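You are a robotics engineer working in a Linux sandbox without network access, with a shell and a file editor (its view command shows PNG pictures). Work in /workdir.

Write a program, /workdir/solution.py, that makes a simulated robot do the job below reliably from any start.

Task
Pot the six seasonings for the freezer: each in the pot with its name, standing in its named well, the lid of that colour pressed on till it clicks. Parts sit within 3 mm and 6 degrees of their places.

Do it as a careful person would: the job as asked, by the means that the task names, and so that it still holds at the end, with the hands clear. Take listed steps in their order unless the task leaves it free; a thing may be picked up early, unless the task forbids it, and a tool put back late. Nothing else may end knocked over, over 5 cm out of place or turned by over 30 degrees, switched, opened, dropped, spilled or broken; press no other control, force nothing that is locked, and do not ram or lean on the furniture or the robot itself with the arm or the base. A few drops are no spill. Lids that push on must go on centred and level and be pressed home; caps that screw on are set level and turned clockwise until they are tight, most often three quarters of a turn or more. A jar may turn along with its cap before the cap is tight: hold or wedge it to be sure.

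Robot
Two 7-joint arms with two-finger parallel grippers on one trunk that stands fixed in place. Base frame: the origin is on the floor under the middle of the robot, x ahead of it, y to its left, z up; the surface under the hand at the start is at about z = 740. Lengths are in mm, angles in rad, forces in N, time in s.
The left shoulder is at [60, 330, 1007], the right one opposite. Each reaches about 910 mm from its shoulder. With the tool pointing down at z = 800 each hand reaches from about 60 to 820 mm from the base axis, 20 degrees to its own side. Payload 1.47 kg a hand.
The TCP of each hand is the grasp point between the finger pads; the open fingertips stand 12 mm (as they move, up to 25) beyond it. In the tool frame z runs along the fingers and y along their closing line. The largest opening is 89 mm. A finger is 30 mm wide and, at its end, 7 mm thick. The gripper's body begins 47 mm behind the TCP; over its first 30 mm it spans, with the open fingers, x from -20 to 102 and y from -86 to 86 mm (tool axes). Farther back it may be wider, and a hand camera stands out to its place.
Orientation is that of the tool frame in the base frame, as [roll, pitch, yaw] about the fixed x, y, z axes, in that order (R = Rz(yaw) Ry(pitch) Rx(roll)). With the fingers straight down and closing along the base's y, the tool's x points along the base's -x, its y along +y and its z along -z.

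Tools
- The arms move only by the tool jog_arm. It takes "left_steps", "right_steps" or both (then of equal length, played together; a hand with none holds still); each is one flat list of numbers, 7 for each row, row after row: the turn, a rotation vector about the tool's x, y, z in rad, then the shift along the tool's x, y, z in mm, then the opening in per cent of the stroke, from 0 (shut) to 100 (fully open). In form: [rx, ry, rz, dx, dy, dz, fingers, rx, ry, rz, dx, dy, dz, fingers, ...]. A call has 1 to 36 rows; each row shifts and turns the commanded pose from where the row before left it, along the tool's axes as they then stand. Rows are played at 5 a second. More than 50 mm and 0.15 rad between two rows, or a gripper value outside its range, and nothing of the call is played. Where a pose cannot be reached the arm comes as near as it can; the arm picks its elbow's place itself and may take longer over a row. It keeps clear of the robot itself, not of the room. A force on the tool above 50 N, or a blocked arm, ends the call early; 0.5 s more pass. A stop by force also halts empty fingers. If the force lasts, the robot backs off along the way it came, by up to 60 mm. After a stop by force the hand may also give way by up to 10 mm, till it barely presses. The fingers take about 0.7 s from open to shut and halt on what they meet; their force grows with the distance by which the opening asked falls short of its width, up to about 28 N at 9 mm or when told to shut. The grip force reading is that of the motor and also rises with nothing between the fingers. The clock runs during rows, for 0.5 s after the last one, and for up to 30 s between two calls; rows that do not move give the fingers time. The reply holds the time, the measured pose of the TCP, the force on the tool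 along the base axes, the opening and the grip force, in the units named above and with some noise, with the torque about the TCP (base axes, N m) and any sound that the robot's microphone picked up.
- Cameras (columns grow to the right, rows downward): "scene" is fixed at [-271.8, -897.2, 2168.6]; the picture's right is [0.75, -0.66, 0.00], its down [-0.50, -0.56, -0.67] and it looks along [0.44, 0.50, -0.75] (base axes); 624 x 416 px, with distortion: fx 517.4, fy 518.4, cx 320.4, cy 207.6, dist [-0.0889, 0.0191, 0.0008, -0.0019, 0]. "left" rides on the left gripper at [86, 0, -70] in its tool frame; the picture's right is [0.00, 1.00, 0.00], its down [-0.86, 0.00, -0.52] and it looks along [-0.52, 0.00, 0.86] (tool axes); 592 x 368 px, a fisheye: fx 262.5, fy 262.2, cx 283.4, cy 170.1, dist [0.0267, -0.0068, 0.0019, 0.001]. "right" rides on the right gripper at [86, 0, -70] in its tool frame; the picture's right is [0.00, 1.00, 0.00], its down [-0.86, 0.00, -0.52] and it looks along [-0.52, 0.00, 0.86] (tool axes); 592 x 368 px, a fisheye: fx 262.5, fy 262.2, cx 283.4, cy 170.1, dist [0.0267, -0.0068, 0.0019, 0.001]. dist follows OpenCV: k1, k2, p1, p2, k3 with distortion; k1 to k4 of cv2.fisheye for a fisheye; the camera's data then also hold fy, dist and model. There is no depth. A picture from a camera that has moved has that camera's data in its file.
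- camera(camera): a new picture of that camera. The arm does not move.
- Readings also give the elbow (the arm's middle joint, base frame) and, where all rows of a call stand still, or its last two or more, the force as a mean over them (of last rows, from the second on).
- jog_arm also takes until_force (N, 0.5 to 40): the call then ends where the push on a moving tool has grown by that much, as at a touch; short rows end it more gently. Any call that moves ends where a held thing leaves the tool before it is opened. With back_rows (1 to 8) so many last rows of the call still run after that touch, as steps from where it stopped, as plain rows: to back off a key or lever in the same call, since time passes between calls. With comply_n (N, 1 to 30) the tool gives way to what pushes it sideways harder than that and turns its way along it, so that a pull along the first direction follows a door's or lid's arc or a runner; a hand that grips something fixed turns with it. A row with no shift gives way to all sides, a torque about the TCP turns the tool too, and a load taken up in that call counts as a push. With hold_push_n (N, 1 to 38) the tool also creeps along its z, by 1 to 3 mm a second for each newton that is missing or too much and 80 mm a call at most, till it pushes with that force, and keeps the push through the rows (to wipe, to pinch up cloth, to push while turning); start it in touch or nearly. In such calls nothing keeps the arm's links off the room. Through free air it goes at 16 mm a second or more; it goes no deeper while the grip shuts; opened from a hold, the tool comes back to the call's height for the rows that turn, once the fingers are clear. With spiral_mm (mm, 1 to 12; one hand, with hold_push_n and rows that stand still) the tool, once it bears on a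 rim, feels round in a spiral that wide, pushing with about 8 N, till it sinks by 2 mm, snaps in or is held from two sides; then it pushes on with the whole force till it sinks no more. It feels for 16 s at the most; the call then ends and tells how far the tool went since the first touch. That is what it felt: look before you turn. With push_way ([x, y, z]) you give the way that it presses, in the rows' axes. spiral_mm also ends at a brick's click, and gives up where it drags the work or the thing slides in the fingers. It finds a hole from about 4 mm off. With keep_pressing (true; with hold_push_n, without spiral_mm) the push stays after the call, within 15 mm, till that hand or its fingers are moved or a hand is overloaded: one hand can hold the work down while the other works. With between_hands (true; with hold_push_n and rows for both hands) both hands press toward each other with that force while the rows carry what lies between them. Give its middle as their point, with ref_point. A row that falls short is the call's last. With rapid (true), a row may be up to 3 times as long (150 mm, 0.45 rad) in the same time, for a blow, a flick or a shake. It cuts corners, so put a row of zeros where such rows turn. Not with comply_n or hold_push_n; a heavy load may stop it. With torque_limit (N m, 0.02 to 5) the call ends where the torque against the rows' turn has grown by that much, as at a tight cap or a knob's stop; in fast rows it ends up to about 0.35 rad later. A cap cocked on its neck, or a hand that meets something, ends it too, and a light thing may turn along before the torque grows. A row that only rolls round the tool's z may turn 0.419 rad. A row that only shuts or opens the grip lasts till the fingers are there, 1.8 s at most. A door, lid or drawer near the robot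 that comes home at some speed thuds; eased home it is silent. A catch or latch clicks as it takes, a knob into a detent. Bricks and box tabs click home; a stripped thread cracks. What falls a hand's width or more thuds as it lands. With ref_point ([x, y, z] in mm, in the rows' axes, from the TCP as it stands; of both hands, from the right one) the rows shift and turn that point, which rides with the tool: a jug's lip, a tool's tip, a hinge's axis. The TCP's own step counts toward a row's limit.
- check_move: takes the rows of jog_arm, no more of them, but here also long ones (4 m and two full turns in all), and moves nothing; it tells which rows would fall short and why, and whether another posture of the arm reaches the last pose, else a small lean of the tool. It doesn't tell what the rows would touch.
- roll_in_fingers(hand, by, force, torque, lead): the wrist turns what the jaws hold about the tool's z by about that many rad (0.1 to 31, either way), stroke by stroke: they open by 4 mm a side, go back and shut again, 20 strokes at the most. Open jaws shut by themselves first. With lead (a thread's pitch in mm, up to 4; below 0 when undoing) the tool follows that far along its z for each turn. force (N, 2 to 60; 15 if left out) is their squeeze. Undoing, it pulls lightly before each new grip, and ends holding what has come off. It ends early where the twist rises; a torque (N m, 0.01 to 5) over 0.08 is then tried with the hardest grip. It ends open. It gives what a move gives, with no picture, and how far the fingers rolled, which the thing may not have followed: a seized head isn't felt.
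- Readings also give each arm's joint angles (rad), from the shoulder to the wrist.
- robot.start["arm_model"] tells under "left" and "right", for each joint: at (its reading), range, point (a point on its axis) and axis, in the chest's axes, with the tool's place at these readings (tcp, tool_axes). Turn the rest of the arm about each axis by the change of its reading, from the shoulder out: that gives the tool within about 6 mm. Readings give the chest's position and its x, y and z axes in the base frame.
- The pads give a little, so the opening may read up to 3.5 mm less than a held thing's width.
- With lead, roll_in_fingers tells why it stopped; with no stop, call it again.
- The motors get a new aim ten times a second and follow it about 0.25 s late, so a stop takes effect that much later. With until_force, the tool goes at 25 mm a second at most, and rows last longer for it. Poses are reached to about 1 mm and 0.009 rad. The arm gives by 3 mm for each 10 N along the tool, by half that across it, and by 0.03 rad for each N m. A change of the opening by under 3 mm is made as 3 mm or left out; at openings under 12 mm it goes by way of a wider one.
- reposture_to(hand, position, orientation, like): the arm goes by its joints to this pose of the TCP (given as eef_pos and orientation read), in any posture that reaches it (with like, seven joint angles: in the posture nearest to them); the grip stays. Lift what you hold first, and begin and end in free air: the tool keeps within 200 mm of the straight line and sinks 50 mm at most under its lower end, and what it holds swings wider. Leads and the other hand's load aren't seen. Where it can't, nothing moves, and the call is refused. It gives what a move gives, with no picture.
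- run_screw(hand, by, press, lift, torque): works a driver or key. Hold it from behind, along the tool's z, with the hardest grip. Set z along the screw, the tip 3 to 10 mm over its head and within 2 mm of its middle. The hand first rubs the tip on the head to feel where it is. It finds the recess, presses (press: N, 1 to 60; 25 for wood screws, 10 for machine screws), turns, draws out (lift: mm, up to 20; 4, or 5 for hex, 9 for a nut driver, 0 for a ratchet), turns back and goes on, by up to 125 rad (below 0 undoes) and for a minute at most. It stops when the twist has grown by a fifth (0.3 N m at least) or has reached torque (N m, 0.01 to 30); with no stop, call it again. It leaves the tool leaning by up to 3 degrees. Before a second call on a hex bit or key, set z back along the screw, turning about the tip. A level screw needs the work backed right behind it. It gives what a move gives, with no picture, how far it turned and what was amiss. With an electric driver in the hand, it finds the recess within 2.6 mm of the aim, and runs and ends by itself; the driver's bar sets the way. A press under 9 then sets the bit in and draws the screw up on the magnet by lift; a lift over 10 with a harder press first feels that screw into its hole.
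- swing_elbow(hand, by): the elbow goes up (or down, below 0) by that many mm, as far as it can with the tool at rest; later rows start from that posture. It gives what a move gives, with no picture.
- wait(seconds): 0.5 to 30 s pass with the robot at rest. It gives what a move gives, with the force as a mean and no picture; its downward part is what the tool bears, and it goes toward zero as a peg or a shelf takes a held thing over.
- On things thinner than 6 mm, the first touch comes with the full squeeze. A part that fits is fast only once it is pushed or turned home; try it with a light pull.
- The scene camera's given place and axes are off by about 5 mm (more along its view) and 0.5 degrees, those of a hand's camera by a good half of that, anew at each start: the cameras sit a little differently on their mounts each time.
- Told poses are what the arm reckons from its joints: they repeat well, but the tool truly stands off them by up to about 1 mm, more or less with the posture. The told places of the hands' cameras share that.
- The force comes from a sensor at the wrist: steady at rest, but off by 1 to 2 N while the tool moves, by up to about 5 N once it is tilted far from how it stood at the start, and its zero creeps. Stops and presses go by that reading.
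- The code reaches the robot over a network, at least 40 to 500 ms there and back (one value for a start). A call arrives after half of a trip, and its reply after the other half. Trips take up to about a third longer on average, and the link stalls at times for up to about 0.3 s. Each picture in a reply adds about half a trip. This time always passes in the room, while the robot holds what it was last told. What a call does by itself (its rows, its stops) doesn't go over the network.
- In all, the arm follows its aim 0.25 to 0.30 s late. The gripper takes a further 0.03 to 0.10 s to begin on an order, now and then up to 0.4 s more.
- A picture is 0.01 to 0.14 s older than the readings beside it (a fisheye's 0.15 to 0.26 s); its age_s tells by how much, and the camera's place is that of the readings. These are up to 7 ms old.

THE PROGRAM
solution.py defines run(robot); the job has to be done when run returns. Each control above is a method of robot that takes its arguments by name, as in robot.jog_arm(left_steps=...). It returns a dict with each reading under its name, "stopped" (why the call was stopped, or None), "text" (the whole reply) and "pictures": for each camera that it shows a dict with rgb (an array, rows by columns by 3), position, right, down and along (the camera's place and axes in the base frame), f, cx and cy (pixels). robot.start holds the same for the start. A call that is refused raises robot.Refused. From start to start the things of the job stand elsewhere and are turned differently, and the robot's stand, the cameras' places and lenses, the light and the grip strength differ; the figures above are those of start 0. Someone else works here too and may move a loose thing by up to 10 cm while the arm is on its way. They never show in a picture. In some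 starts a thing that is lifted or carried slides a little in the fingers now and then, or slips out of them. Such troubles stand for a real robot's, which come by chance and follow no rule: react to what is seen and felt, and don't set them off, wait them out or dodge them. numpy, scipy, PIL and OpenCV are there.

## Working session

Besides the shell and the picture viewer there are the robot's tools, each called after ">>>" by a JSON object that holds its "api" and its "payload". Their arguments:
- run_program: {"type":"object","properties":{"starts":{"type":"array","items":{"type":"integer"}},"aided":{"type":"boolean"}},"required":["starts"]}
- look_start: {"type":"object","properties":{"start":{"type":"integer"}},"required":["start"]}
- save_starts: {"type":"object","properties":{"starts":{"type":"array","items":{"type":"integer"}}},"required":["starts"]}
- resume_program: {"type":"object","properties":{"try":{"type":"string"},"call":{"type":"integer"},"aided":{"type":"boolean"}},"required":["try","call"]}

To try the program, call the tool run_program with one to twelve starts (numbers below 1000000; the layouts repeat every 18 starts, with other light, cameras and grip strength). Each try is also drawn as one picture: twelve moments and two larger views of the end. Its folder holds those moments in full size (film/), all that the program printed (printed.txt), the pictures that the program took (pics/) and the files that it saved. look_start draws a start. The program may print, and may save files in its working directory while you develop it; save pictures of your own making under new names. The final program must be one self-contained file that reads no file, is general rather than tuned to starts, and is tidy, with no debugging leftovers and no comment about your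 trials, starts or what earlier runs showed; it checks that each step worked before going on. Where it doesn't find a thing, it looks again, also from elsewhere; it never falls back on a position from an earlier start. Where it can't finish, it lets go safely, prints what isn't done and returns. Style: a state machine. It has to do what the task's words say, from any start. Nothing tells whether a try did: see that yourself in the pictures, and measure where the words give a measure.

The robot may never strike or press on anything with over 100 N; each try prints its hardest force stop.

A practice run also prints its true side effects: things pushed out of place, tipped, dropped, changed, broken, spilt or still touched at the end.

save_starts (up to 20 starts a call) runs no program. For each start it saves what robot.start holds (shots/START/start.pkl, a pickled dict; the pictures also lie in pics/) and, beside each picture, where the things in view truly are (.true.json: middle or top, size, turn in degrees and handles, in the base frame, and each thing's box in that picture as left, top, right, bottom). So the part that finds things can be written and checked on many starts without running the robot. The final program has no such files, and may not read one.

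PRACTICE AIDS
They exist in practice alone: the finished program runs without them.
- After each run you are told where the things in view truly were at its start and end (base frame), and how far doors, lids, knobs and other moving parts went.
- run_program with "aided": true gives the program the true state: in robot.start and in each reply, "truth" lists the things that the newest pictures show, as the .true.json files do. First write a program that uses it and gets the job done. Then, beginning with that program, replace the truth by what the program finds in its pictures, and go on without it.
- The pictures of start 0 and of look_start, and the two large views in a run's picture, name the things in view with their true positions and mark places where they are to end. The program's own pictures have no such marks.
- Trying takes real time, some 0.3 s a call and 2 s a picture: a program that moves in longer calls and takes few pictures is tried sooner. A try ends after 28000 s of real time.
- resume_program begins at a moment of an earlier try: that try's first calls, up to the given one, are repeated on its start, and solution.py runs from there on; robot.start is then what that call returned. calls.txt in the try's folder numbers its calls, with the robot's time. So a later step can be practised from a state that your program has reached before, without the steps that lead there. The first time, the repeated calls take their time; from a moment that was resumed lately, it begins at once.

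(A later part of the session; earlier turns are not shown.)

```bash
cd /workdir; cat dev/v2.py
```

```text
# ---------------------------------------------------------------- pots, lids and seasonings

class Shape:
    """Something round about an axis: the rings that show as edges, and the ways it may rest."""
    blurs = (1.2,) * 6 + (0,) * 14

    def __init__(self, rings, paint, palette, outline, leaning=(), fallen=()):
        self.rings, self.paint, self.palette, self.outline = rings, paint, palette, np.array(outline, float)
        self.usual = [(BOARD, UP)] + [(TABLE, axis) for axis in [UP, *leaning]]
        self.fallen = [(ground, axis) for ground in (TABLE, BOARD) for axis in fallen]

    def depth(self, axes):
        """How far the lowest point lies under the middle."""
        cos = np.asarray(axes)[..., 2, None]
        return (self.outline[:, 0] * np.sqrt(np.maximum(1 - cos ** 2, 0)) - self.outline[:, 1] * cos).max(axis=-1)

    def curves(self, centres, axes, view, count):
        return ring_points(self.rings, centres, axes, count)

    def painted(self, centre, axis, view):
        """Points of the coloured part that face the camera."""
        rings, outward, upward = self.paint
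        points = ring_points(rings, centre[None], axis[None], 30).reshape(-1, 3)
        normals = outward * unit(points - centre - np.outer((points - centre) @ axis, axis)) + upward * axis
        return points[(normals * unit(view.pos - points)).sum(axis=1) > 0.35]

    def misfit(self, views, centre, axis):
        """How far the colour at a pose lies from each of the shape's colours."""
        pixels = np.concatenate([view.colours(self.painted(centre, axis, view)) for view in views])
        return colour_misfit(purest(pixels), self.palette) if len(pixels) > 5 else np.full(len(self.palette), 99.0)

    def score(self, centres, axes, views, blur, count, within=None):
        """How well the pictures show the shape's outlines, for each of many poses."""
        axes = np.broadcast_to(axes, centres.shape)
        total, seen = np.zeros(len(centres)), np.zeros(len(centres))
        for view in views:
            shown = np.flatnonzero(view.shows(centres, within)) if within else np.arange(len(centres))
            for part in (shown[start:start + 1000] for start in range(0, len(shown), 1000)):
                strength, sight = view.support(self.curves(centres[part], axes[part], view, count), blur)
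                total[part] += strength
                seen[part] += sight
        return total / (seen + 0.3)

    def fit(self, views, centre, axis, spread=2.5, count=24):
        """The pose near a guess that the pictures show best: middle, axis and score."""
        sideways = np.array(across(axis))
        views = [view for view in views if view.shows(centre + 15 * circle(4)).any()]

        def score(trials, blur):
            axes = unit(axis + trials[:, 3:] @ sideways)
            sunk = np.maximum(TABLE - 1.5 - trials[:, 2] + self.depth(axes), 0)
            return self.score(trials[:, :3], axes, views, blur, count) - 0.02 * sunk

        best, fit = climb(score, [*centre, 0, 0], np.array([1, 1, 0.8, 0.035, 0.035]) * spread, self.blurs)
        return best[:3], unit(axis + best[3:] @ sideways), fit

    def guesses(self, views, spots, step, stances):
        """Poses of the shape resting at the spots, with their scores, the likeliest first."""
        centres = np.concatenate([spots * [1, 1, 0] + UP * (ground + self.depth(axis)) for ground, axis in stances])
        axes = np.repeat([axis for _, axis in stances], len(spots), axis=0)
        best = np.argsort(-self.score(centres, axes, views, 2.5, 12, 430))[:max(400, len(spots) // 2)]
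        centres = (centres[best, None] + grid(np.zeros(3), step / 3, step / 3, step / 3).reshape(-1, 3)).reshape(-1, 3)
        axes = np.repeat(axes[best], len(centres) // max(len(best), 1), axis=0)
        scores = self.score(centres, axes, views, self.blurs[0], 20, 430)
        order = np.argsort(-scores)
        return centres[order], axes[order], scores[order]


class Lump(Shape):
    """A seasoning, taken as a flattened ball; its outline depends on where it is seen from."""
    blurs = (2.5,) * 5 + (1.5,) * 8

    def __init__(self, radii, colour):
        self.radii = np.array([radii[0], radii[0], radii[1]], float)
        angles = np.radians(np.arange(-90, 91, 30))
        outline = np.stack([radii[0] * np.cos(angles), radii[1] * np.sin(angles)], axis=1)
        super().__init__([(1, 0)], None, [colour], outline)

    def curves(self, centres, axes, view, count):
        ball = ring_points(self.rings, 0 * centres, unit((view.pos - centres) / self.radii), count)
        return ball * self.radii.astype(np.float32) + centres[:, None, None].astype(np.float32)

    def misfit(self, views, centre, axis):
        """Both the middle and the rim must have the colour, and the surroundings must not."""
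        rims = [self.curves(centre[None], None, view, 16)[0, 0] - centre for view in views]
        zones = [np.concatenate([view.colours(centre + share * rim) for view, rim in zip(views, rims)])
                 for share in (0.4, 0.85, 1.5)]
        if min(map(len, zones)) < 6:
            return np.array([99.0])
        middle, rim = np.median(zones[0], axis=0), np.median(zones[1], axis=0)
        step = np.median(length(zones[2] - middle))
        return np.maximum(colour_misfit(middle, self.palette), colour_misfit(rim, self.palette)) + 20 * np.exp(-(step / 8) ** 2)

    def fit(self, views, centre, axis, spread=2.5, count=24):
        views = [view for view in views if view.shows(centre + 8 * circle(4)).any()]

        def score(trials, blur):
            return self.score(trials, UP, views, blur, count) - 0.0005 * (trials[:, 2] - centre[2]) ** 2

        best, fit = climb(score, centre, np.full(3, spread), self.blurs, 40)
        return best, UP, min(fit * 1.3, 0.7)


class Cup(Shape):
    """A pot: its rings, and the two sides of its wall as they are seen."""

    def curves(self, centres, axes, view, count):
        side = unit(np.cross(axes, view.pos - centres) + 1e-9)
        radii, heights = np.linspace(*self.outline, count // 2).T
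        radii, heights = np.concatenate([radii, -radii[::-1]]), np.concatenate([heights, heights[::-1]])
        walls = centres[:, None] + side[:, None] * radii[:, None] + axes[:, None] * heights[:, None]
        return np.concatenate([super().curves(centres, axes, view, count), walls[:, None].astype(np.float32)], axis=1)


WELL = Shape(WELL_RINGS, ([(27.3, 8)], -1, 0), WELL_COLOURS, [(30, 0), (30, 16)])
POT = Cup([(28.2, 25), (27.7, 21), (27, 7.5), (25.3, -22)], ([(27.3, 11), (27.5, 14), (27.6, 17.5)], 1, 0), LABEL_COLOURS,
          [(25, -25), (28, 25)], [*tilted(15, 6), *tilted(29, 12)], [*tilted(87, 24), -UP])
LID = Shape([(29, 0), (10, 21)], ([(17, 1), (24, 1)], 0, 1), LID_COLOURS,
            [(25, -7), (29, -1), (10, 21)], [*tilted(17, 6), *tilted(33, 12)])
FOODS = [Lump(radii, colour) for radii, colour in zip(FOOD_RADII, FOOD_COLOURS)]


@dataclass
class Thing:
    kind: str
    index: int
    centre: np.ndarray
    axis: np.ndarray
    quality: float

    @property
    def shape(self):
        return shape_of(self.kind, self.index)

    def hull(self, margin=0.0):
        """Points on the thing's outside, or a margin beyond it."""
        outline = self.shape.outline
        grown = outline + margin * np.stack([np.ones(len(outline)), np.sign(outline[:, 1])], axis=1)
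        return ring_points(grown, self.centre[None], self.axis[None], 20).reshape(-1, 3).astype(float)

    @property
    def name(self):
        return NAMES[self.index] + ('' if self.kind == 'food' else ' ' + self.kind)


def shape_of(kind, index):
    return {'pot': POT, 'lid': LID, 'food': FOODS[index]}[kind]


def recognise(kind, index, views, centre, axis, **how):
    """The thing of a kind that fits near a pose; pots and lids take the name of their colour."""
    shape = shape_of(kind, index)
    centre, axis, fit = shape.fit(views, centre, axis, **how)
    misfits = shape.misfit(views, centre, axis)
    return Thing(kind, index if kind == 'food' else int(misfits.argmin()), centre, axis, fit - 0.025 * misfits.min())


def busy_spots(views, spots):
    """The spots round which the pictures show enough edges for something to lie there."""
    total = sum(sample(view.busy, view.project(spots)) * view.shows(spots)[:, None] for view in views)
    return spots[total[:, 0] > 0.25 * (total[:, 1] + 0.2)]


def detect(kind, index, views, spots, step, tries, any_way):
    """Things of a kind that the pictures show at any of the spots."""
    shape, found = shape_of(kind, index), []
    centres, axes, scores = shape.guesses(views, spots, step, shape.usual + shape.fallen * any_way)
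    for _ in range(40 + tries):
        if len(found) == tries or not len(scores) or scores[0] < 0.2:
            break
        done = length(centres - centres[0]) < 12
        if shape.misfit(views, centres[0], axes[0]).min() < 12:
            found.append(recognise(kind, index, views, centres[0], axes[0]))
            done |= length(centres - found[-1].centre) < (30 if found[-1].quality > 0.5 else 9)
        centres, axes, scores = centres[~done], axes[~done], scores[~done]
    return found


def clashes(first, second):
    return length(first.centre - second.centre) < 13 * sum(1 if thing.kind == 'food' else 1.6 for thing in (first, second))


def identify(views, spots, step, wanted, known=(), fixtures=()):
    """The wanted things (kind, index) that the pictures show at the spots, clear of the known ones.

    What is plainly seen is taken first and covered up, so that its edges can't pass for more.
    """
    found = {}
    spots = busy_spots(views, spots)
    for least, any_way in ((0.5, False), (0.3, True)):
        for kind, index in [('lid', 0), ('pot', 0)] + [('food', index) for index in (0, 3, 4, 5, 1, 2)]:
            missing = [key for key in wanted if key not in found and key[0] == kind and (kind != 'food' or key[1] == index)]
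            if not missing:
                continue
            others = [*known, *found.values()]
            for other in others:
                spots = spots[length((spots - other.centre)[:, :2]) > (14 if other.kind == 'food' else 30)]
            opaque = [other.hull(1.5) for other in others if other.kind != 'pot' or kind == 'pot']
            covered = [view.without([*fixtures, *opaque]) for view in views]
            for thing in sorted(detect(kind, index, covered, spots, step, 2 + 2 * len(missing), any_way), key=lambda thing: -thing.quality):
                key = thing.kind, thing.index
                if thing.quality > least and key not in found and not any(clashes(thing, other) for other in [*known, *found.values()]):
                    found[key] = thing
    return {key: thing for key, thing in found.items() if key in wanted}
```

```bash
cd /workdir; cat dev/collect.py; cat tmp/t_all.py; cat tmp/lib.py; cat tmp/data.py; cat tmp/both.sh
```

```text
import numpy as np, json
from scipy.spatial.transform import Rotation

import builtins
_log=[]
def print(*a): _log.append(' '.join(map(str,a)))
UP = np.array([0.0, 0.0, 1.0])
DOWNWARD = np.diag([-1.0, 1.0, -1.0])

def turn(v):
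    return Rotation.from_rotvec(v).as_matrix()

class Pose:
    def __init__(self, pos, yaw, lean=(0, 0)):
        self.pos, self.yaw, self.lean = np.array(pos, float), yaw, np.array(lean, float)
    @property
    def rot(self):
        return turn([-self.lean[1], self.lean[0], 0]) @ turn(UP * self.yaw) @ DOWNWARD
    def toward(self, o, s):
        return Pose(self.pos + s * (o.pos - self.pos), self.yaw + s * (o.yaw - self.yaw), self.lean + s * (o.lean - self.lean))

class Hand:
    def __init__(self, robot, name):
        self.robot, self.name, self.side = robot, name, 1 if name == 'left' else -1
        self.r = robot.start
        self.aim = Pose(self.r[name + '_eef_pos'], 0.0); self.opening = 100
        self.shoulder = np.array([60, 330 * self.side, 1007.0])
    def heading(self, pos):
        return np.arctan2(pos[1] - self.shoulder[1], pos[0] - self.shoulder[0])
    def yaw_for(self, pos, rel):
        return self.heading(pos) + self.side * rel
    def rows(self, goal):
        a = self.aim
        n = int(max(1, np.ceil(np.linalg.norm(goal.pos - a.pos) / 45), np.ceil((abs(goal.yaw - a.yaw) + np.linalg.norm(goal.lean - a.lean)) / 0.145)))
        out = []
        for i in range(n):
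            p, q = a.toward(goal, i / n), a.toward(goal, (i + 1) / n)
            out += [*Rotation.from_matrix(p.rot.T @ q.rot).as_rotvec(), *(p.rot.T @ (q.pos - p.pos)), self.opening]
        return {self.name + '_steps': [float(v) for v in out]}
    def travel(self, goal, force=False):
        d = goal.pos[:2] - self.shoulder[:2]; far = np.sqrt(630 ** 2 - (goal.pos[2] + 247 - 1007) ** 2) + 70
        if np.linalg.norm(d) > far: goal.pos[:2] = self.shoulder[:2] + d * far / np.linalg.norm(d)
        rel = self.side * (goal.yaw - self.heading(goal.pos))
        if rel < 0.3: goal.yaw = self.yaw_for(goal.pos, 0.3); rel = 0.3
        rows = self.rows(goal)
        c = self.robot.check_move(**rows)['text']
        if 'every row' in c and not force:
            self.r = self.robot.jog_arm(**rows)
        else:
            print('   ', c)
            try:
                self.r = self.robot.reposture_to(hand=self.name, position=[float(v) for v in goal.pos], orientation=[float(v) for v in Rotation.from_matrix(goal.rot).as_euler('xyz')],
                    like=[float(-self.side * self.heading(goal.pos)), 0.3, 0, 1.7, 0, 1.2, float(rel - np.pi)])
            except self.robot.Refused as e:
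                print('refused', e); return False
        self.aim = goal
        err = np.array(self.r[self.name + '_eef_pos']) - goal.pos
        print(self.name, np.round(goal.pos), round(goal.yaw, 2), 'err', np.round(err, 1), self.r[self.name + '_joint angles'], self.r['t'], self.r['stopped'], [l for l in self.r['text'].split('\n') if 'hand' in l])
        return True

def run(robot):
    truth = {t['name']: t for t in robot.start['truth']}
    rack = np.array(truth['cold rack']['centre']); B = rack + [35, 0, 0]
    hands = {n: Hand(robot, n) for n in ('left', 'right')}
    tags = []
    def park(h, force=False):
        p = [400, 450 * h.side, 1000]; h.travel(Pose(p, h.yaw_for(p, 0.6)), force)
    def shoot(h, pose, tag):
        if h.travel(pose):
            robot.camera(camera=h.name); tags.append(tag)
    park(hands['right'], True); park(hands['left'], True)
    for n in ('left', 'right'):
        h = hands[n]; s = h.side
        for dx, dy, z, yaw in ((-20, 0, 900, 0), (0, 20, 880, 1.57), (20, 0, 900, 3.0)):
            shoot(h, Pose([rack[0] + dx, rack[1] + s * dy, z], s * yaw), 'rack')
        for dx, dy, yaw in ((-60, 170, 1.57), (60, 380, 1.57), (-170, 420, 0.3), (-170, 230, 0), (60, 330, 0), (100, 90, 0)):
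            shoot(h, Pose([B[0] + dx, B[1] + s * dy, 920], s * yaw), 'survey')
        for name, t in truth.items():
            c = np.array(t['centre'])
            if name == 'cold rack' or (c[1] - rack[1]) * s < 0: continue
            for rel in ((1.7, 0.5) if name.endswith(('pot', 'lid')) else (0.5,)):
                p = [c[0], c[1], 875]
                shoot(h, Pose(p, h.yaw_for(p, rel)), name)
        park(h)
    json.dump({'tags': tags, 'truth': truth}, open('tags.json', 'w'))
    open('log.txt','w').write('\n'.join(_log))
from lib import *
res={}
for s in range(int(sys.argv[1]),18,2):
    vs,T=views(s,('rack','survey')); t0=time.time(); rack=right_way_round(Flat(*cal[s,'left'][0]),vs)
    board=find_board(vs,rack); t1=time.time(); card=find_card(vs,board); t2=time.time()
    G=board.to_base(grid(UP*772,235,510,6).reshape(-1,3))
    G=G[(np.abs(rack.to_own(G)[:,:2]-RACK_MIDDLE)>RACK_HALF).any(1)]
    if card: o=card.to_own(G); G=G[(o[:,0]<-8)|(np.abs(o[:,1])>CARD_HALF+30)]
    fx=[rack.to_base(grid(np.array([*RACK_MIDDLE,z]),99,136,2)[::9,::17].reshape(-1,3)) for z in (BOARD,PLATE)]; fx=[np.concatenate(fx)]+[card.to_base(np.array([[h*np.sin(CARD_LEAN)-5,y,TABLE+h*np.cos(CARD_LEAN)] for h in (0,100,200) for y in (y0,y0+53)])) for y0 in np.arange(-212,212,53)]
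    ALL=[(k,i) for k in('pot','lid','food') for i in range(6)]; got=identify(vs,G,6,ALL,(),fx); t5=time.time()
    rest=[] if len(sys.argv)>2 else sorted(identify(vs,G,6,ALL,list(got.values()),fx).values(),key=lambda t:-t.quality)
    line=f'{s} {t5-t2:.0f}s'
    for k in('pot','lid','food'):
        for i in range(6):
            t=got.get((k,i)); e=err(t,T) if t else None
            line+=' MISS' if not t else f' {t.quality:.2f}'+(f'(!{length(e[0]):.0f})' if e and length(e[0])>4.5 else '')
        line+=' |'
    print(line,[(t.name,round(float(t.quality),2),board.to_own(t.centre).round().tolist()) for t in rest[:2]],flush=True); res[s]=dict(rack=vars(rack),board=vars(board),card=card and vars(card),got={k:vars(t) for k,t in got.items()})
pickle.dump(res,open(f'found{sys.argv[1]}.pkl','wb'))
from data import *
import warnings
exec(''.join(open(f).read() for f in sorted(glob.glob('/workdir/dev/v[0-9].py'))))
cal=pickle.load(open('/workdir/tmp/cal.pkl','rb'))
def views(s,tags,hand=None):
    L,T=load(s); return [View(pic(f),cal[s,h][1],88.7) for t,h,f in L if t in tags and hand in(None,h)],T
TN={'food':['bonnet chilli','garlic head','ginger piece','lime','shallot','turmeric piece'],'pot':[n+' pot' for n in NAMES],'lid':[n+' lid' for n in 'red white yellow green purple orange'.split()]}
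def err(t,T):
    n=TN[t.kind][t.index]
    if n not in T: return None
    return t.centre+(t.axis*7 if t.kind=='lid' else 0)-T[n]['centre'], np.degrees(angle_between(t.axis,UP))-T[n]['tilt']
import sys,glob,json,os,pickle,time
sys.path.insert(0,'/workdir/dev')
import numpy as np,cv2
np.set_printoptions(precision=2,suppress=True,linewidth=200)
def pic(f):
    j=json.load(open(f[:-4]+'.json')); j['rgb']=cv2.imread(f)[:,:,::-1].copy(); j['file']=f; return j
def load(s):
    D=[d for d in glob.glob(f'/workdir/runs/00[789]_start{s}')][0]+'/'
    t=json.load(open(D+'tags.json'))
    fs=[f for f in sorted(glob.glob(D+'pics/*.png')) if '/000_' not in f]
    L=[(tag,'left' if 'left' in os.path.basename(f) else 'right',f) for tag,f in zip(t['tags'],fs)]
    L+=[('start',h,D+f'pics/000_{h}.png') for h in('left','right')]
    return L,t['truth']
export OMP_NUM_THREADS=1 OPENBLAS_NUM_THREADS=1; python $1 0 > o0.txt 2>&1 & python $1 1 > o1.txt 2>&1; wait; cat o0.txt o1.txt
```

View /workdir/start0/pics/000_scene.png

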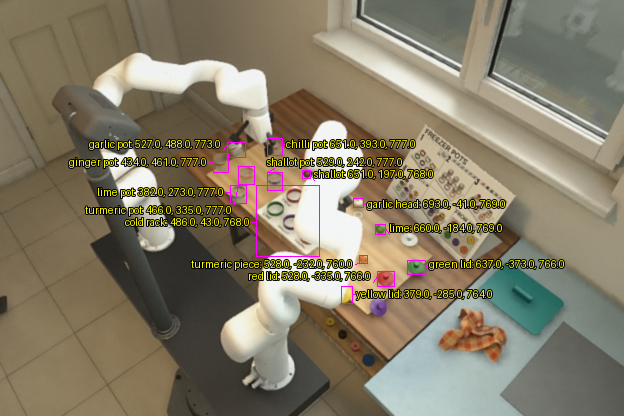

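```bash
cd /workdir; cat tmp/exp_base.py; ls runs/005_start0 runs/005_start0/pics runs/003_start0/pics; cat runs/005_start0/printed.txt | head -80; cat tmp/truth.py; cat tmp/t_rack.py
```

```text
import numpy as np, pickle, time
from scipy.spatial.transform import Rotation as Rot

def tool(yaw=0.0, pitch=0.0):
    return Rot.from_euler('z', yaw).as_matrix() @ Rot.from_euler('y', pitch).as_matrix() @ np.diag([-1.0, 1.0, -1.0])

class Arm:
    def __init__(s, robot):
        s.robot = robot; s.r = robot.start; s.grip = {'left': 100, 'right': 100}; s.log = []
    def pose(s, h):
        return np.array(s.r[h + '_eef_pos'], float), Rot.from_euler('xyz', s.r[h + '_orientation']).as_matrix()
    def show(s, h, tag):
        r = s.r
        extra = [l for l in r['text'].split('\n') if not l.startswith(('left', 'right', 'chest', 't:'))]
        print(tag, h, 't', r['t'], r[h + '_eef_pos'], r[h+'_orientation'], 'F', r[h + '_contact_force'], 'T', r[h + '_torque'], 'w', r[h + '_width'], r[h + '_grip_force'], r['stopped'], extra)
    def go(s, h, p, R, grip=None, step=40, **kw):
        p0, R0 = s.pose(h); p = np.array(p, float)
        if grip is not None: s.grip[h] = grip
        w = Rot.from_matrix(R0.T @ R).as_rotvec()
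        n = int(max(1, np.ceil(np.linalg.norm(p - p0) / step), np.ceil(np.linalg.norm(w) / 0.14)))
        rows = []
        for i in range(n):
            Ri = R0 @ Rot.from_rotvec(w * i / n).as_matrix()
            rows += list(w / n) + list(Ri.T @ (p - p0) / n) + [s.grip[h]]
        s.r = s.robot.jog_arm(**{h + '_steps': [float(v) for v in rows]}, **kw)
        s.show(h, 'go %s' % np.round(p, 1))
    def fingers(s, h, g, n=2, **kw):
        s.grip[h] = g
        s.r = s.robot.jog_arm(**{h + '_steps': [0, 0, 0, 0, 0, 0, g] * n}, **kw)
        s.show(h, 'fingers')
    def look(s, h):
        r = s.robot.camera(camera=h)
        print('look', h, [(t['name'], t['centre'], t['tilt']) for t in r.get('truth', []) if t['name'] in getattr(s, 'watch', [])])
        return r

def check(a, h, p, R):
    p0, R0 = a.pose(h)
    row = list(Rot.from_matrix(R0.T @ R).as_rotvec()) + list(R0.T @ (np.array(p) - p0)) + [a.grip[h]]
    r = a.robot.check_move(**{h + '_steps': [float(v) for v in row]})
    print('check', p, r['text'])
    return 'every row' in r['text']

def repost(a, h, p, R, like):
    a.r = a.robot.reposture_to(hand=h, position=[float(v) for v in p], orientation=[float(v) for v in Rot.from_matrix(R).as_euler('xyz')], like=[float(v) for v in like])
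    a.show(h, 'reposture'); joints(a, h)

def joints(a, h):
    print('    q', a.r[h + '_joint angles'], a.r[h + '_elbow'], a.r[h + ' joints allow a turn about the tool\'s z of'] if h + ' joints allow a turn about the tool\'s z of' in a.r else '')
runs/003_start0/pics:
000_left.json
000_left.png
000_right.json
000_right.png
000_scene.json
000_scene.png
003_left.json
003_left.png
006_left.json
006_left.png
008_left.json
008_left.png
010_left.json
010_left.png
012_left.json
012_left.png
016_right.json
016_right.png
017_scene.json
017_scene.png
021_left.json
021_left.png
024_left.json
024_left.png
027_left.json
027_left.png
030_left.json
030_left.png
032_left.json
032_left.png
034_left.json
034_left.png
037_left.json
037_left.png
039_left.json
039_left.png
041_left.json
041_left.png
044_left.json
044_left.png
046_left.json
046_left.png
049_right.json
049_right.png
052_right.json
052_right.png
054_right.json
054_right.png
058_right.json
058_right.png
060_right.json
060_right.png
062_right.json
062_right.png
065_right.json
065_right.png
068_right.json
068_right.png
070_right.json
070_right.png
072_right.json
072_right.png
075_right.json
075_right.png
077_right.json
077_right.png
079_right.json
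079_right.png
083_right.json
083_right.png
085_right.json
085_right.png

runs/005_start0:
calls.txt
film
film.png
pics
printed.txt
solution.py

runs/005_start0/pics:
081_right.json
081_right.png
084_right.json
084_right.png
086_right.json
086_right.png
088_right.json
088_right.png
091_right.json
091_right.png
093_right.json
093_right.png
095_right.json
095_right.png
098_right.json
098_right.png
101_right.json
101_right.png
104_right.json
104_right.png
go [ 330.  520. 1000.] left t 54.4 [331.1, 519.7, 1000.2] [3.142, 0.0, -3.142] F [0.7, 0.3, -0.2] T [-0.05, 0.09, -0.01] w 44.5 0.0 None []
go [ 500. -200.  980.] right t 56.1 [499.4, -199.7, 981.1] [3.137, 0.0, -3.138] F [0.2, -0.2, 0.0] T [0.03, 0.03, 0.01] w 19.6 28.3 None []
    q [1.772, -0.302, -1.368, 2.042, -0.314, 1.178, -2.609] [125.9, -395.1, 1290.0] [5.76, -0.873]
reposture right t 58.1 [500.0, -199.9, 980.0] [3.138, 0.0, -3.138] F [0.2, -0.2, 0.1] T [0.03, 0.03, 0.02] w 19.6 28.1 None []
    q [0.799, -0.051, -0.504, 2.054, -0.023, 1.131, -2.84] [99.9, -325.0, 1301.9] 
go [535. 133. 900.] right t 60.7 [535.3, 133.4, 898.6] [-3.138, 0.002, 3.138] F [-0.1, -0.4, 0.3] T [0.07, -0.01, 0.01] w 19.6 27.7 None []
    q [0.925, 0.771, -0.251, 1.143, 0.18, 1.25, -2.452] [215.1, -146.1, 1182.0] [5.76, -0.698]
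go [560. 170. 900.] right t 61.8 [560.7, 168.7, 899.6] [-3.142, -0.005, 3.139] F [-0.7, -0.5, -0.5] T [0.08, -0.09, 0.01] w 19.6 27.9 None []
    q [0.845, 1.096, -0.211, 0.555, 0.19, 1.504, -2.407] [257.1, -124.9, 1094.9] [5.585, -0.698]
go [350. 100. 900.] right t 63.9 [349.8, 100.1, 900.0] [3.14, 0.003, 3.142] F [0.1, -0.1, 0.0] T [0.02, 0.02, 0.02] w 19.6 27.9 None []
    q [1.21, 0.234, -0.246, 1.957, 0.066, 0.955, -2.211] [114.0, -225.1, 1279.9] [5.934, -0.873]
go [ 300. -250.  900.] right t 66.5 [301.5, -250.4, 900.4] [3.141, 0.0, 3.141] F [0.1, 0.0, 0.0] T [0.01, 0.02, 0.02] w 19.6 28.0 None []
    q [0.819, -0.803, -0.494, 2.831, -0.396, 1.086, -2.487] [-43.8, -477.9, 1243.8] [6.283, -1.396]
go [ 350. -500.  900.] right t 69.5 [351.1, -498.4, 900.2] [-3.138, 0.003, 2.143] F [0.0, -0.4, 0.0] T [0.06, -0.01, 0.02] w 19.6 27.7 None []
    q [0.389, -0.569, -0.873, 2.585, -0.515, 1.011, -2.25] [-44.2, -416.0, 1271.9] [5.76, -1.222]
go [ 650. -450.  900.] right t 72.5 [649.3, -451.7, 902.5] [3.14, -0.002, 2.143] F [-0.1, -0.3, -0.1] T [0.04, -0.01, 0.01] w 19.6 28.5 None []
    q [0.415, 0.658, -0.831, 1.531, 0.513, 1.182, -2.653] [265.0, -282.0, 1217.0] [5.934, -0.524]
go [ 720. -250.  900.] right t 75.1 [720.2, -249.6, 897.5] [3.136, 0.0, 2.639] F [-0.4, -0.6, 0.0] T [0.07, -0.05, 0.02] w 19.6 28.0 None []
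    q [0.48, 0.845, -0.623, 1.134, 0.475, 1.295, -2.74] [294.0, -243.1, 1169.9] [5.934, -0.349]
go [ 450. -150.  900.] right t 78.0 [449.5, -150.7, 901.4] [3.138, 0.003, 1.143] F [-0.4, -0.7, -0.4] T [0.11, -0.04, 0.01] w 19.6 28.2 None []
    q [1.677, -0.152, -1.22, 2.297, -0.188, 0.908, -0.564] [112.1, -351.0, 1299.0] [3.665, -3.142]
go [ 450. -150.  900.] right t 81.6 [450.3, -149.5, 899.7] [3.14, 0.0, 3.14] F [0.1, -0.5, 0.0] T [0.07, 0.03, 0.01] w 19.6 28.3 None []
    q [1.976, -0.508, -1.442, 2.265, -0.595, 1.033, -2.253] [161.9, -435.1, 1265.8] [5.585, -1.047]
go [535. 133. 900.] right t 85.3 [534.6, 132.6, 899.4] [3.141, 0.0, 3.14] F [0.7, -0.8, 0.3] T [0.12, 0.1, 0.02] w 19.6 28.0 None []
    q [0.852, 0.754, -0.127, 1.155, 0.093, 1.239, -2.412] [222.1, -155.2, 1185.1] [5.76, -0.698]
go [535.5 133.  890. ] right t 86.1 [535.8, 132.6, 890.4] [3.141, 0.0, 3.138] F [0.1, 0.1, 0.0] T [-0.01, 0.01, 0.02] w 19.6 27.7 None []
look right [('chilli pot', [536.0, 133.0, 793.0], 0), ('bonnet chilli', [533.0, 128.0, 786.0], 0), ('red lid', [536.0, 133.0, 868.0], 1)]
go [535.5 133.  862. ] right t 87.2 [535.7, 134.1, 864.1] [3.14, 0.002, -3.135] F [0.0, -0.2, 0.4] T [0.05, -0.01, 0.02] w 19.6 28.1 None []
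look right [('chilli pot', [536.0, 133.0, 793.0], 0), ('bonnet chilli', [533.0, 128.0, 786.0], 0), ('red lid', [536.0, 134.0, 840.0], 1)]
go [535.5 133.  835. ] right t 89.2 [535.1, 132.8, 849.1] [-3.141, 0.0, -3.135] F [-0.1, 0.0, 0.5] T [0.03, -0.06, 0.02] w 19.6 27.9 stopped in row 6 (right hand): the force on the tool changed by as much as was asked; the commanded pose now lies on the row's line, as far along as the tool got ["stopped in row 6 (right hand): the force on the tool changed by as much as was asked; the commanded pose now lies on the row's line, as far along as the tool got"]
look right [('chilli pot', [536.0, 133.0, 793.0], 0), ('bonnet chilli', [533.0, 128.0, 786.0], 0), ('red lid', [536.0, 133.0, 827.0], 1)]
fingers right t 91.0 [535.9, 133.7, 848.9] [3.14, 0.002, -3.135] F [-0.8, -0.8, 7.5] T [0.05, -0.02, 0.02] w 19.6 28.2 None []
look right [('chilli pot', [536.0, 134.0, 793.0], 0), ('bonnet chilli', [534.0, 129.0, 785.0], 0), ('red lid', [536.0, 134.0, 827.0], 0)]
fingers right t 92.9 [536.1, 134.0, 848.8] [3.14, 0.002, -3.135] F [-2.8, -2.8, 14.0] T [-0.03, 0.06, 0.01] w 19.6 27.7 None []
look right [('chilli pot', [536.0, 134.0, 793.0], 0), ('bonnet chilli', [534.0, 129.0, 785.0], 0), ('red lid', [537.0, 135.0, 827.0], 0)]
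fingers right t 94.8 [536.5, 134.5, 848.3] [3.138, 0.003, -3.136] F [-5.4, -5.7, 20.8] T [-0.09, 0.13, 0.01] w 19.6 27.3 None []
look right [('chilli pot', [536.0, 134.0, 793.0], 1), ('bonnet chilli', [534.0, 129.0, 785.0], 1), ('red lid', [537.0, 135.0, 827.0], 1)]
fingers right t 96.6 [536.0, 134.3, 847.5] [3.14, 0.005, -3.135] F [-8.1, -7.9, 25.4] T [-0.22, 0.13, 0.02] w 19.6 27.9 None ['heard: snap']
look right [('chilli pot', [536.0, 134.0, 793.0], 1), ('bonnet chilli', [534.0, 129.0, 785.0], 1), ('red lid', [537.0, 134.0, 826.0], 1)]
fingers right t 98.4 [536.3, 134.5, 847.5] [3.14, 0.007, -3.137] F [-10.7, -10.6, 31.9] T [-0.3, 0.19, 0.02] w 19.6 27.8 None []
look right [('chilli pot', [536.0, 134.0, 793.0], 1), ('bonnet chilli', [534.0, 129.0, 785.0], 1), ('red lid', [537.0, 135.0, 826.0], 1)]
fingers right t 100.8 [536.6, 134.3, 848.2] [-3.141, 0.005, -3.136] F [0.1, -0.3, 0.1] T [0.05, 0.01, 0.02] w 35.6 0.0 None []
go [535.5 133.  900. ] right t 102.0 [534.7, 131.6, 875.9] [-3.14, -0.005, 3.138] F [0.0, -0.4, 0.4] T [0.07, 0.01, 0.02] w 35.6 0.0 None []
look right [('chilli pot', [536.0, 134.0, 793.0], 0), ('bonnet chilli', [534.0, 129.0, 786.0], 0), ('red lid', [536.0, 134.0, 826.0], 0)]
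go [445.5 133.  870. ] right t 103.9 [445.5, 133.1, 869.7] [3.139, 0.599, 3.141] F [0.1, -0.2, -0.1] T [0.04, 0.0, 0.04] w 35.6 0.1 None []
look right [('chilli pot', [536.0, 134.0, 793.0], 0), ('bonnet chilli', [534.0, 129.0, 786.0], 0), ('red lid', [536.0, 134.0, 826.0], 0)]
import json,glob,pickle
def truth(s):
    T={}
    for c in ('scene','left','right'):
        for t in json.load(open(f'/workdir/shots/{s}/pics/000_{c}.true.json'))['things']:
            T[t['name']]=t
    return T
if __name__=='__main__':
  for s in range(18):
    d=pickle.load(open(f'shots/{s}/start.pkl','rb'))
    print('== start',s,d['left_eef_pos'],d['right_eef_pos'],d['chest position'],d['pictures']['scene']['position'],d['pictures']['left']['rgb'].shape,d['pictures']['left']['f'],d['pictures']['left']['model'])
    T=truth(s)
    for n in sorted(T):
        t=T[n]; print('   %-16s'%n,[int(v) for v in t['centre']],[int(v) for v in t['size']],int(t['yaw']),'tilt',t['tilt'],[int(v) for v in t['foot_top_z']],{k:v for k,v in t.items() if k not in('name','centre','size','yaw','tilt','foot_top_z','box')} or '')
from data import *
from v1 import *
out={}
for s in range(18):
    L,T=load(s); t0=time.time()
    vs=[View(pic(f),np.zeros(6),88.7) for t,h,f in L if t=='start']
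    rack,sc=search_rack(vs,np.array([480,0]),260,320); t1=time.time()
    tr=T['cold rack']; line=f"{s} true {tr['centre'][:2]} {tr['yaw']+90}"
    for h in('left','right'):
        vs=[View(pic(f),np.zeros(6),88.7) for t,hh,f in L if hh==h and t in('rack','survey')]
        vs=[v for v in vs if v.shows(well_places(rack),330).sum()>=3]
        t1=time.time(); r,m,e=fit_rack(rack,vs,np.array([2.5,2.5,5,.004,.004,.004]))
        line+=f'| {(r[:2]-tr["centre"][:2]).round(1)} {round(np.degrees(r[2]),2)} {m[:3].round(1)} {(m[3:]*1000).round()} {e:.2f} {time.time()-t1:.1f}'; out[s,h]=(r,m)
    print(line)
pickle.dump(out,open('cal.pkl','wb'))
M=np.array([m for r,m in out.values()]); print(M.mean(0)*[1,1,1,1e3,1e3,1e3],M.std(0)*[1,1,1,1e3,1e3,1e3])
```

```bash
cd /workdir; cat tmp/mo.py; python tmp/mo.py tmp/a.png 3 0.9 runs/003_start0/pics/0{24,27,30,34,37,39,41,58,62}_*.png runs/005_start0/pics/0{81,84,104}_right.png; cat runs/003_start0/printed.txt | cut -c1-260 | sed -n 1,70p
```

```text
import sys,cv2,numpy as np
# usage: mo.py out cols scale files...
out,cols,k=sys.argv[1],int(sys.argv[2]),float(sys.argv[3])
ims=[]
for f in sys.argv[4:]:
    im=cv2.imread(f); im=cv2.resize(im,(int(592*k),int(368*k)),interpolation=cv2.INTER_CUBIC if k>1 else cv2.INTER_AREA)
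    cv2.putText(im,f.split('/')[-1][:-4],(3,14),0,0.5,(0,255,255),1); ims.append(im)
while len(ims)%cols: ims.append(np.zeros_like(ims[0]))
cv2.imwrite(out,np.vstack([np.hstack(ims[i:i+cols]) for i in range(0,len(ims),cols)]))
go [ 434. -250. 1000.] right t 1.4 [433.0, -250.0, 999.6] [3.14, 0.0, -3.14] F [0.6, 0.1, 0.4] T [-0.01, 0.11, 0.0] w 88.7 0.1 None []
go [651. 393. 860.] left t 4.4 [652.0, 393.3, 859.3] [-3.14, -0.004, 3.142] F [0.6, 0.2, 0.2] T [-0.02, 0.06, 0.0] w 88.7 0.0 None []
look left [('chilli pot', [651.0, 393.0, 777.0], 0), ('bonnet chilli', [693.0, 255.0, 766.0], 0), ('red lid', [528.0, -335.0, 766.0], 0)]
go [651. 393. 797.] left t 6.2 [650.3, 392.9, 797.7] [3.141, 0.0, -3.14] F [0.6, 0.1, -0.2] T [-0.01, 0.09, 0.01] w 88.7 0.0 None []
look left [('chilli pot', [651.0, 393.0, 777.0], 0), ('bonnet chilli', [693.0, 255.0, 766.0], 0), ('red lid', [528.0, -335.0, 766.0], 0)]
fingers left t 7.8 [650.3, 392.7, 798.2] [3.14, 0.0, -3.14] F [0.2, 0.1, 2.1] T [0.04, 0.09, 0.01] w 53.6 27.4 None []
look left [('chilli pot', [651.0, 393.0, 777.0], 0), ('bonnet chilli', [693.0, 255.0, 766.0], 0), ('red lid', [528.0, -335.0, 766.0], 0)]
go [651. 393. 880.] left t 9.2 [651.1, 393.3, 879.9] [3.141, 0.0, -3.14] F [0.4, 0.6, -0.2] T [-0.09, 0.04, -0.01] w 53.6 26.8 None []
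look left [('chilli pot', [652.0, 393.0, 859.0], 0), ('bonnet chilli', [693.0, 255.0, 766.0], 0), ('red lid', [528.0, -335.0, 766.0], 0)]
go [651. 393. 930.] left t 10.9 [650.2, 393.0, 930.1] [-3.14, 0.506, 3.135] F [0.4, 0.5, -0.2] T [-0.05, 0.05, -0.05] w 53.6 26.7 None []
look left [('chilli pot', [661.0, 393.0, 911.0], 29), ('bonnet chilli', [693.0, 255.0, 766.0], 0), ('red lid', [528.0, -335.0, 766.0], 0)]
go [520.  60. 930.] left t 14.2 [521.8, 60.0, 929.7] [-3.141, 0.697, -3.138] F [0.3, 0.0, -0.4] T [-0.01, 0.02, 0.0] w 53.6 27.4 None []
go [ 500. -110.  950.] right t 16.1 [500.9, -111.7, 950.3] [-3.14, 0.492, -2.545] F [0.1, -0.4, -0.3] T [0.06, -0.01, 0.03] w 88.7 0.0 None []
look right [('chilli pot', [536.0, 60.0, 914.0], 40), ('bonnet chilli', [693.0, 255.0, 766.0], 0), ('red lid', [528.0, -335.0, 766.0], 0)]
look scene [('chilli pot', [536.0, 60.0, 914.0], 40), ('bonnet chilli', [693.0, 255.0, 766.0], 0), ('red lid', [528.0, -335.0, 766.0], 0)]
go [ 434. -250. 1000.] right t 18.5 [433.7, -249.2, 998.4] [3.136, 0.006, -3.137] F [0.0, -0.5, -0.1] T [0.07, 0.01, 0.01] w 88.7 0.0 None []
go [534.2 132.5 880. ] left t 20.1 [533.6, 132.2, 879.4] [-3.14, -0.002, 3.136] F [-0.2, 0.2, 0.0] T [-0.05, -0.02, -0.01] w 53.6 27.6 None []
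go [534.2 132.5 840. ] left t 21.0 [534.5, 132.6, 840.9] [3.138, 0.005, -3.137] F [0.5, -0.1, -0.5] T [0.01, 0.08, -0.03] w 53.6 27.5 None []
look left [('chilli pot', [536.0, 134.0, 819.0], 0), ('bonnet chilli', [693.0, 255.0, 766.0], 0), ('red lid', [528.0, -335.0, 766.0], 0)]
go [534.2 132.5 800. ] left t 23.4 [535.3, 133.2, 814.1] [3.141, 0.0, -3.137] F [0.2, -0.1, 0.4] T [0.01, 0.06, -0.01] w 53.6 27.4 stopped in row 8 (left hand): the force on the tool changed by as much as was asked; the commanded pose now lies on the row's lin
look left [('chilli pot', [536.0, 133.0, 793.0], 0), ('bonnet chilli', [693.0, 255.0, 766.0], 0), ('red lid', [528.0, -335.0, 766.0], 0)]
fingers left t 25.6 [534.6, 132.1, 814.2] [3.141, -0.002, -3.137] F [0.3, 0.1, -0.2] T [-0.02, 0.05, -0.01] w 67.1 0.1 None []
go [534.6 132.1 874.2] left t 26.6 [533.9, 132.5, 874.4] [-3.141, 0.0, 3.138] F [0.3, 0.5, -0.3] T [-0.06, 0.03, -0.01] w 67.1 0.0 None []
look left [('chilli pot', [536.0, 133.0, 793.0], 0), ('bonnet chilli', [693.0, 255.0, 766.0], 0), ('red lid', [528.0, -335.0, 766.0], 0)]
go [693. 255. 860.] left t 28.6 [693.3, 253.6, 859.6] [-3.138, -0.005, 3.135] F [0.6, 0.1, -0.2] T [-0.02, 0.08, -0.01] w 58.0 0.1 None []
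look left [('chilli pot', [536.0, 133.0, 793.0], 0), ('bonnet chilli', [693.0, 255.0, 766.0], 0), ('red lid', [528.0, -335.0, 766.0], 0)]
go [693. 255. 785.] left t 30.2 [693.3, 257.0, 785.7] [3.136, 0.005, -3.138] F [0.1, 0.3, 0.5] T [-0.05, 0.03, -0.01] w 58.0 0.0 None []
look left [('chilli pot', [536.0, 133.0, 793.0], 0), ('bonnet chilli', [693.0, 255.0, 766.0], 0), ('red lid', [528.0, -335.0, 766.0], 0)]
fingers left t 32.4 [693.2, 256.7, 785.6] [3.136, 0.005, -3.138] F [0.2, 0.0, 0.0] T [-0.02, 0.03, -0.01] w 32.4 27.9 None []
look left [('chilli pot', [536.0, 133.0, 793.0], 0), ('bonnet chilli', [693.0, 257.0, 766.0], 3), ('red lid', [528.0, -335.0, 766.0], 0)]
go [693. 255. 880.] left t 33.9 [692.9, 254.4, 880.1] [-3.14, 0.005, -3.138] F [0.4, 0.2, -0.2] T [-0.02, 0.07, -0.02] w 32.4 27.0 None []
look left [('chilli pot', [536.0, 133.0, 793.0], 0), ('bonnet chilli', [693.0, 255.0, 861.0], 3), ('red lid', [528.0, -335.0, 766.0], 0)]
go [534.2 132.5 880. ] left t 36.0 [533.9, 132.9, 880.5] [-3.141, -0.002, -3.138] F [0.4, 0.3, -0.4] T [-0.05, 0.05, -0.01] w 32.4 27.4 None []
look left [('chilli pot', [536.0, 133.0, 793.0], 0), ('bonnet chilli', [534.0, 133.0, 861.0], 3), ('red lid', [528.0, -335.0, 766.0], 0)]
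go [534.2 132.5 846. ] left t 38.2 [533.9, 132.5, 846.1] [-3.141, -0.002, 3.137] F [0.6, 0.2, 0.0] T [-0.03, 0.08, -0.02] w 32.4 27.4 None []
look left [('chilli pot', [536.0, 133.0, 793.0], 0), ('bonnet chilli', [534.0, 133.0, 827.0], 3), ('red lid', [528.0, -335.0, 766.0], 0)]
fingers left t 39.8 [533.9, 132.5, 846.2] [-3.141, -0.002, 3.137] F [0.7, 0.2, -0.1] T [-0.03, 0.1, -0.02] w 44.5 0.1 None []
look left [('chilli pot', [536.0, 133.0, 793.0], 0), ('bonnet chilli', [533.0, 128.0, 786.0], 0), ('red lid', [528.0, -335.0, 766.0], 0)]
go [534.2 132.5 900. ] left t 41.0 [534.8, 133.1, 900.1] [-3.141, -0.002, 3.137] F [0.6, 0.6, -0.4] T [-0.08, 0.09, -0.01] w 44.5 0.1 None []
look left [('chilli pot', [536.0, 133.0, 793.0], 0), ('bonnet chilli', [533.0, 128.0, 786.0], 0), ('red lid', [528.0, -335.0, 766.0], 0)]
go [450. 350. 950.] left t 43.0 [447.7, 349.0, 950.5] [-3.14, 0.003, -3.141] F [0.7, 0.4, -0.5] T [-0.05, 0.1, 0.0] w 44.5 0.1 None []
go [ 528. -335.  850.] right t 44.7 [528.7, -334.2, 851.1] [3.137, -0.003, -3.135] F [0.6, 0.6, 0.1] T [-0.07, 0.07, 0.02] w 44.5 0.0 None []
look right [('chilli pot', [536.0, 133.0, 793.0], 0), ('bonnet chilli', [533.0, 128.0, 786.0], 0), ('red lid', [528.0, -335.0, 766.0], 0)]
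go [ 528. -335.  795.] right t 46.1 [527.4, -335.6, 793.7] [-3.14, 0.002, 3.138] F [0.4, 0.0, -0.3] T [0.0, 0.04, 0.02] w 44.5 0.0 None []
look right [('chilli pot', [536.0, 133.0, 793.0], 0), ('bonnet chilli', [533.0, 128.0, 786.0], 0), ('red lid', [528.0, -335.0, 766.0], 0)]
go [ 528. -335.  775.] right t 47.9 [528.0, -337.1, 784.6] [-3.14, 0.002, 3.137] F [-0.1, -0.7, 1.5] T [0.04, 0.06, 0.03] w 44.5 0.1 stopped in row 5 (right hand): the force on the tool changed by as much as was asked; the commanded pose now lies on the row's 
look right [('chilli pot', [536.0, 133.0, 793.0], 0), ('bonnet chilli', [533.0, 128.0, 786.0], 0), ('red lid', [529.0, -335.0, 766.0], 0)]
go [ 528.  -337.1  786.6] right t 48.9 [527.2, -336.2, 786.8] [-3.14, 0.002, -3.138] F [0.0, -0.2, -0.1] T [0.03, 0.0, 0.02] w 44.5 0.0 None []
fingers right t 50.4 [527.5, -336.3, 787.0] [-3.14, 0.002, -3.138] F [0.1, -0.3, 0.8] T [0.05, -0.01, 0.01] w 19.6 28.0 None []
look right [('chilli pot', [536.0, 133.0, 793.0], 0), ('bonnet chilli', [533.0, 128.0, 786.0], 0), ('red lid', [529.0, -336.0, 766.0], 1)]
go [ 528. -335.  890.] right t 51.8 [528.7, -335.3, 889.1] [-3.138, -0.002, 3.138] F [-0.3, -1.1, -0.1] T [0.14, -0.04, 0.02] w 19.6 28.2 None []
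look right [('chilli pot', [536.0, 133.0, 793.0], 0), ('bonnet chilli', [533.0, 128.0, 786.0], 0), ('red lid', [530.0, -335.0, 868.0], 1)]
go [534.2 132.5 890. ] right t 54.9 [532.2, 78.9, 890.2] [3.138, -0.002, 3.14] F [0.1, 0.0, 0.0] T [0.01, 0.03, 0.02] w 19.6 27.7 None []
look right [('chilli pot', [536.0, 133.0, 793.0], 0), ('bonnet chilli', [533.0, 128.0, 786.0], 0), ('red lid', [533.0, 79.0, 870.0], 0)]
go [534.2 132.5 862. ] right t 55.9 [532.4, 78.4, 890.7] [3.138, 0.0, -3.142] F [0.0, -0.2, 0.2] T [0.03, 0.0, 0.01] w 19.6 28.2 None []
look right [('chilli pot', [536.0, 133.0, 793.0], 0), ('bonnet chilli', [533.0, 128.0, 786.0], 0), ('red lid', [533.0, 79.0, 870.0], 0)]
go [534.2 132.5 835. ] right t 62.0 [548.7, 83.7, 865.8] [3.1, 0.014, 3.07] F [-0.1, -0.3, 0.0] T [0.05, -0.01, 0.02] w 19.6 28.2 None []
look right [('chilli pot', [536.0, 133.0, 793.0], 0), ('bonnet chilli', [533.0, 128.0, 786.0], 0), ('red lid', [550.0, 85.0, 845.0], 2)]
fingers right t 63.8 [549.0, 84.4, 851.6] [3.098, 0.012, 3.072] F [-0.1, -1.0, 3.4] T [0.03, 0.06, 0.03] w 19.6 27.5 None []
look right [('chilli pot', [536.0, 133.0, 793.0], 0), ('bonnet chilli', [533.0, 128.0, 785.0], 0), ('red lid', [550.0, 86.0, 831.0], 2)]
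fingers right t 65.6 [549.8, 84.5, 850.7] [3.094, 0.014, 3.072] F [-0.8, -3.9, 12.8] T [0.2, 0.14, 0.08] w 19.6 27.9 None []
look right [('chilli pot', [536.0, 134.0, 793.0], 1), ('bonnet chilli', [534.0, 129.0, 785.0], 1), ('red lid', [551.0, 86.0, 831.0], 3)]
fingers right t 67.5 [550.7, 84.5, 850.1] [3.091, 0.014, 3.072] F [-1.6, -6.6, 17.7] T [0.13, 0.18, 0.13] w 19.6 28.2 None []
look right [('chilli pot', [536.0, 134.0, 793.0], 1), ('bonnet chilli', [534.0, 129.0, 785.0], 1), ('red lid', [552.0, 86.0, 830.0], 4)]
fingers right t 69.3 [551.3, 84.3, 849.8] [3.087, 0.014, 3.072] F [-2.4, -10.5, 25.1] T [0.15, 0.31, 0.19] w 19.6 27.9 None []
look right [('chilli pot', [536.0, 134.0, 793.0], 1), ('bonnet chilli', [534.0, 129.0, 785.0], 1), ('red lid', [552.0, 86.0, 830.0], 4)]
fingers right t 71.1 [551.9, 84.4, 849.3] [3.086, 0.012, 3.073] F [-3.5, -13.4, 32.4] T [0.27, 0.48, 0.28] w 19.6 27.9 None []
look right [('chilli pot', [536.0, 134.0, 793.0], 1), ('bonnet chilli', [534.0, 129.0, 785.0], 1), ('red lid', [553.0, 86.0, 829.0], 5)]
fingers right t 73.4 [552.8, 84.0, 850.1] [3.082, 0.011, 3.073] F [-0.1, -0.4, 0.8] T [0.05, 0.01, 0.01] w 35.6 0.0 None []
go [534.2 132.5 900. ] right t 74.3 [552.8, 84.0, 850.1] [3.082, 0.011, 3.073] F [-0.1, -0.3, 0.8] T [0.04, 0.0, 0.02] w 35.6 0.0 None [][ WARN:0@0.143] global loadsave.cpp:275 findDecoder imread_('runs/005_start0/pics/0104_right.png'): can't open/read file: check file path/integrity
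Traceback (most recent call last):
  File "/workdir/tmp/mo.py", line 6, in <module>
    im=cv2.imread(f); im=cv2.resize(im,(int(592*k),int(368*k)),interpolation=cv2.INTER_CUBIC if k>1 else cv2.INTER_AREA)
                         ~~~~~~~~~~^^^^^^^^^^^^^^^^^^^^^^^^^^^^^^^^^^^^^^^^^^^^^^^^^^^^^^^^^^^^^^^^^^^^^^^^^^^^^^^^^^^^^
cv2.error: OpenCV(4.12.0) /io/opencv/modules/imgproc/src/resize.cpp:4208: error: (-215:Assertion failed) !ssize.empty() in function 'resize'
```

View /workdir/tmp/a.png

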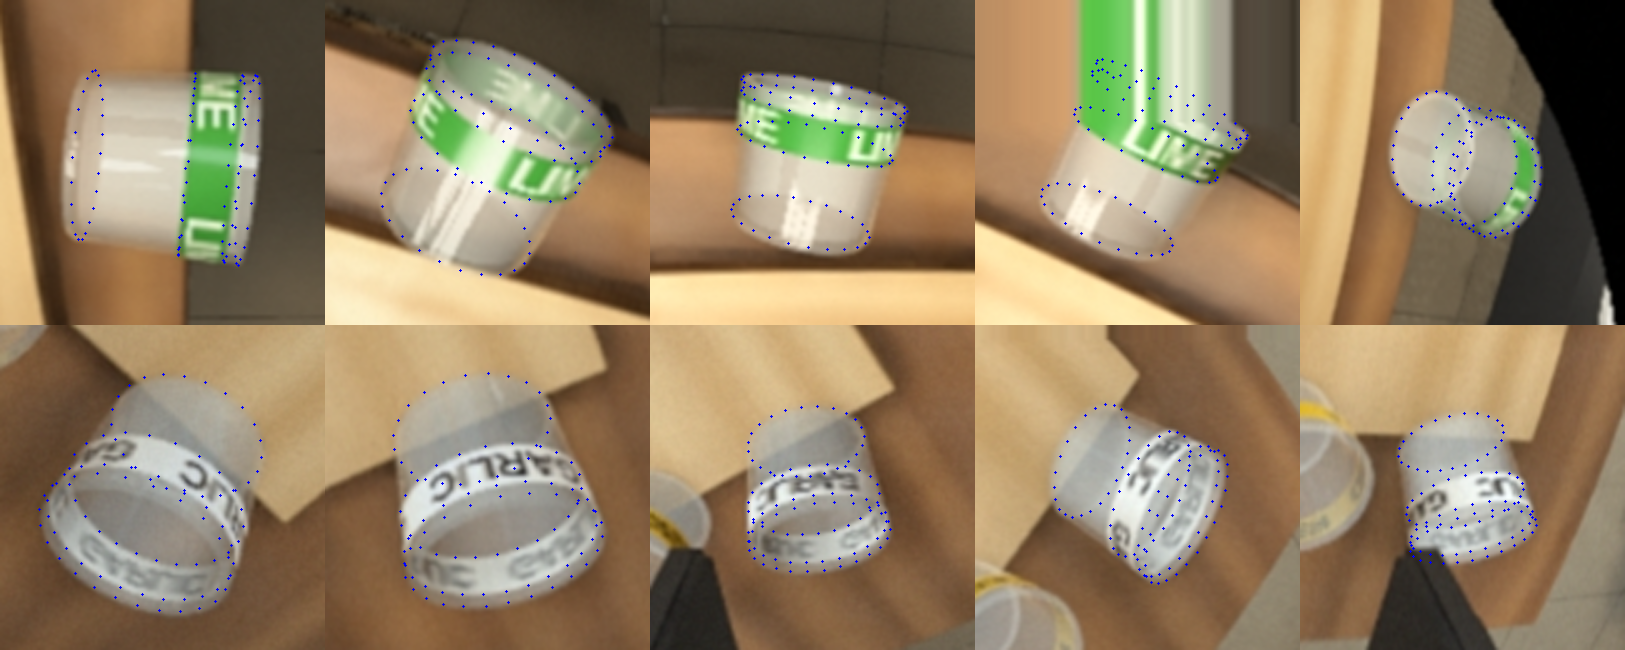

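```bash
cd /workdir; python tmp/mo.py tmp/a.png 3 0.9 runs/003_start0/pics/0{03,21,24,27,30,37,39,41,49}_*.png runs/005_start0/pics/0{81,84}_right.png runs/005_start0/pics/104_right.png
```

```text
(no output)
```

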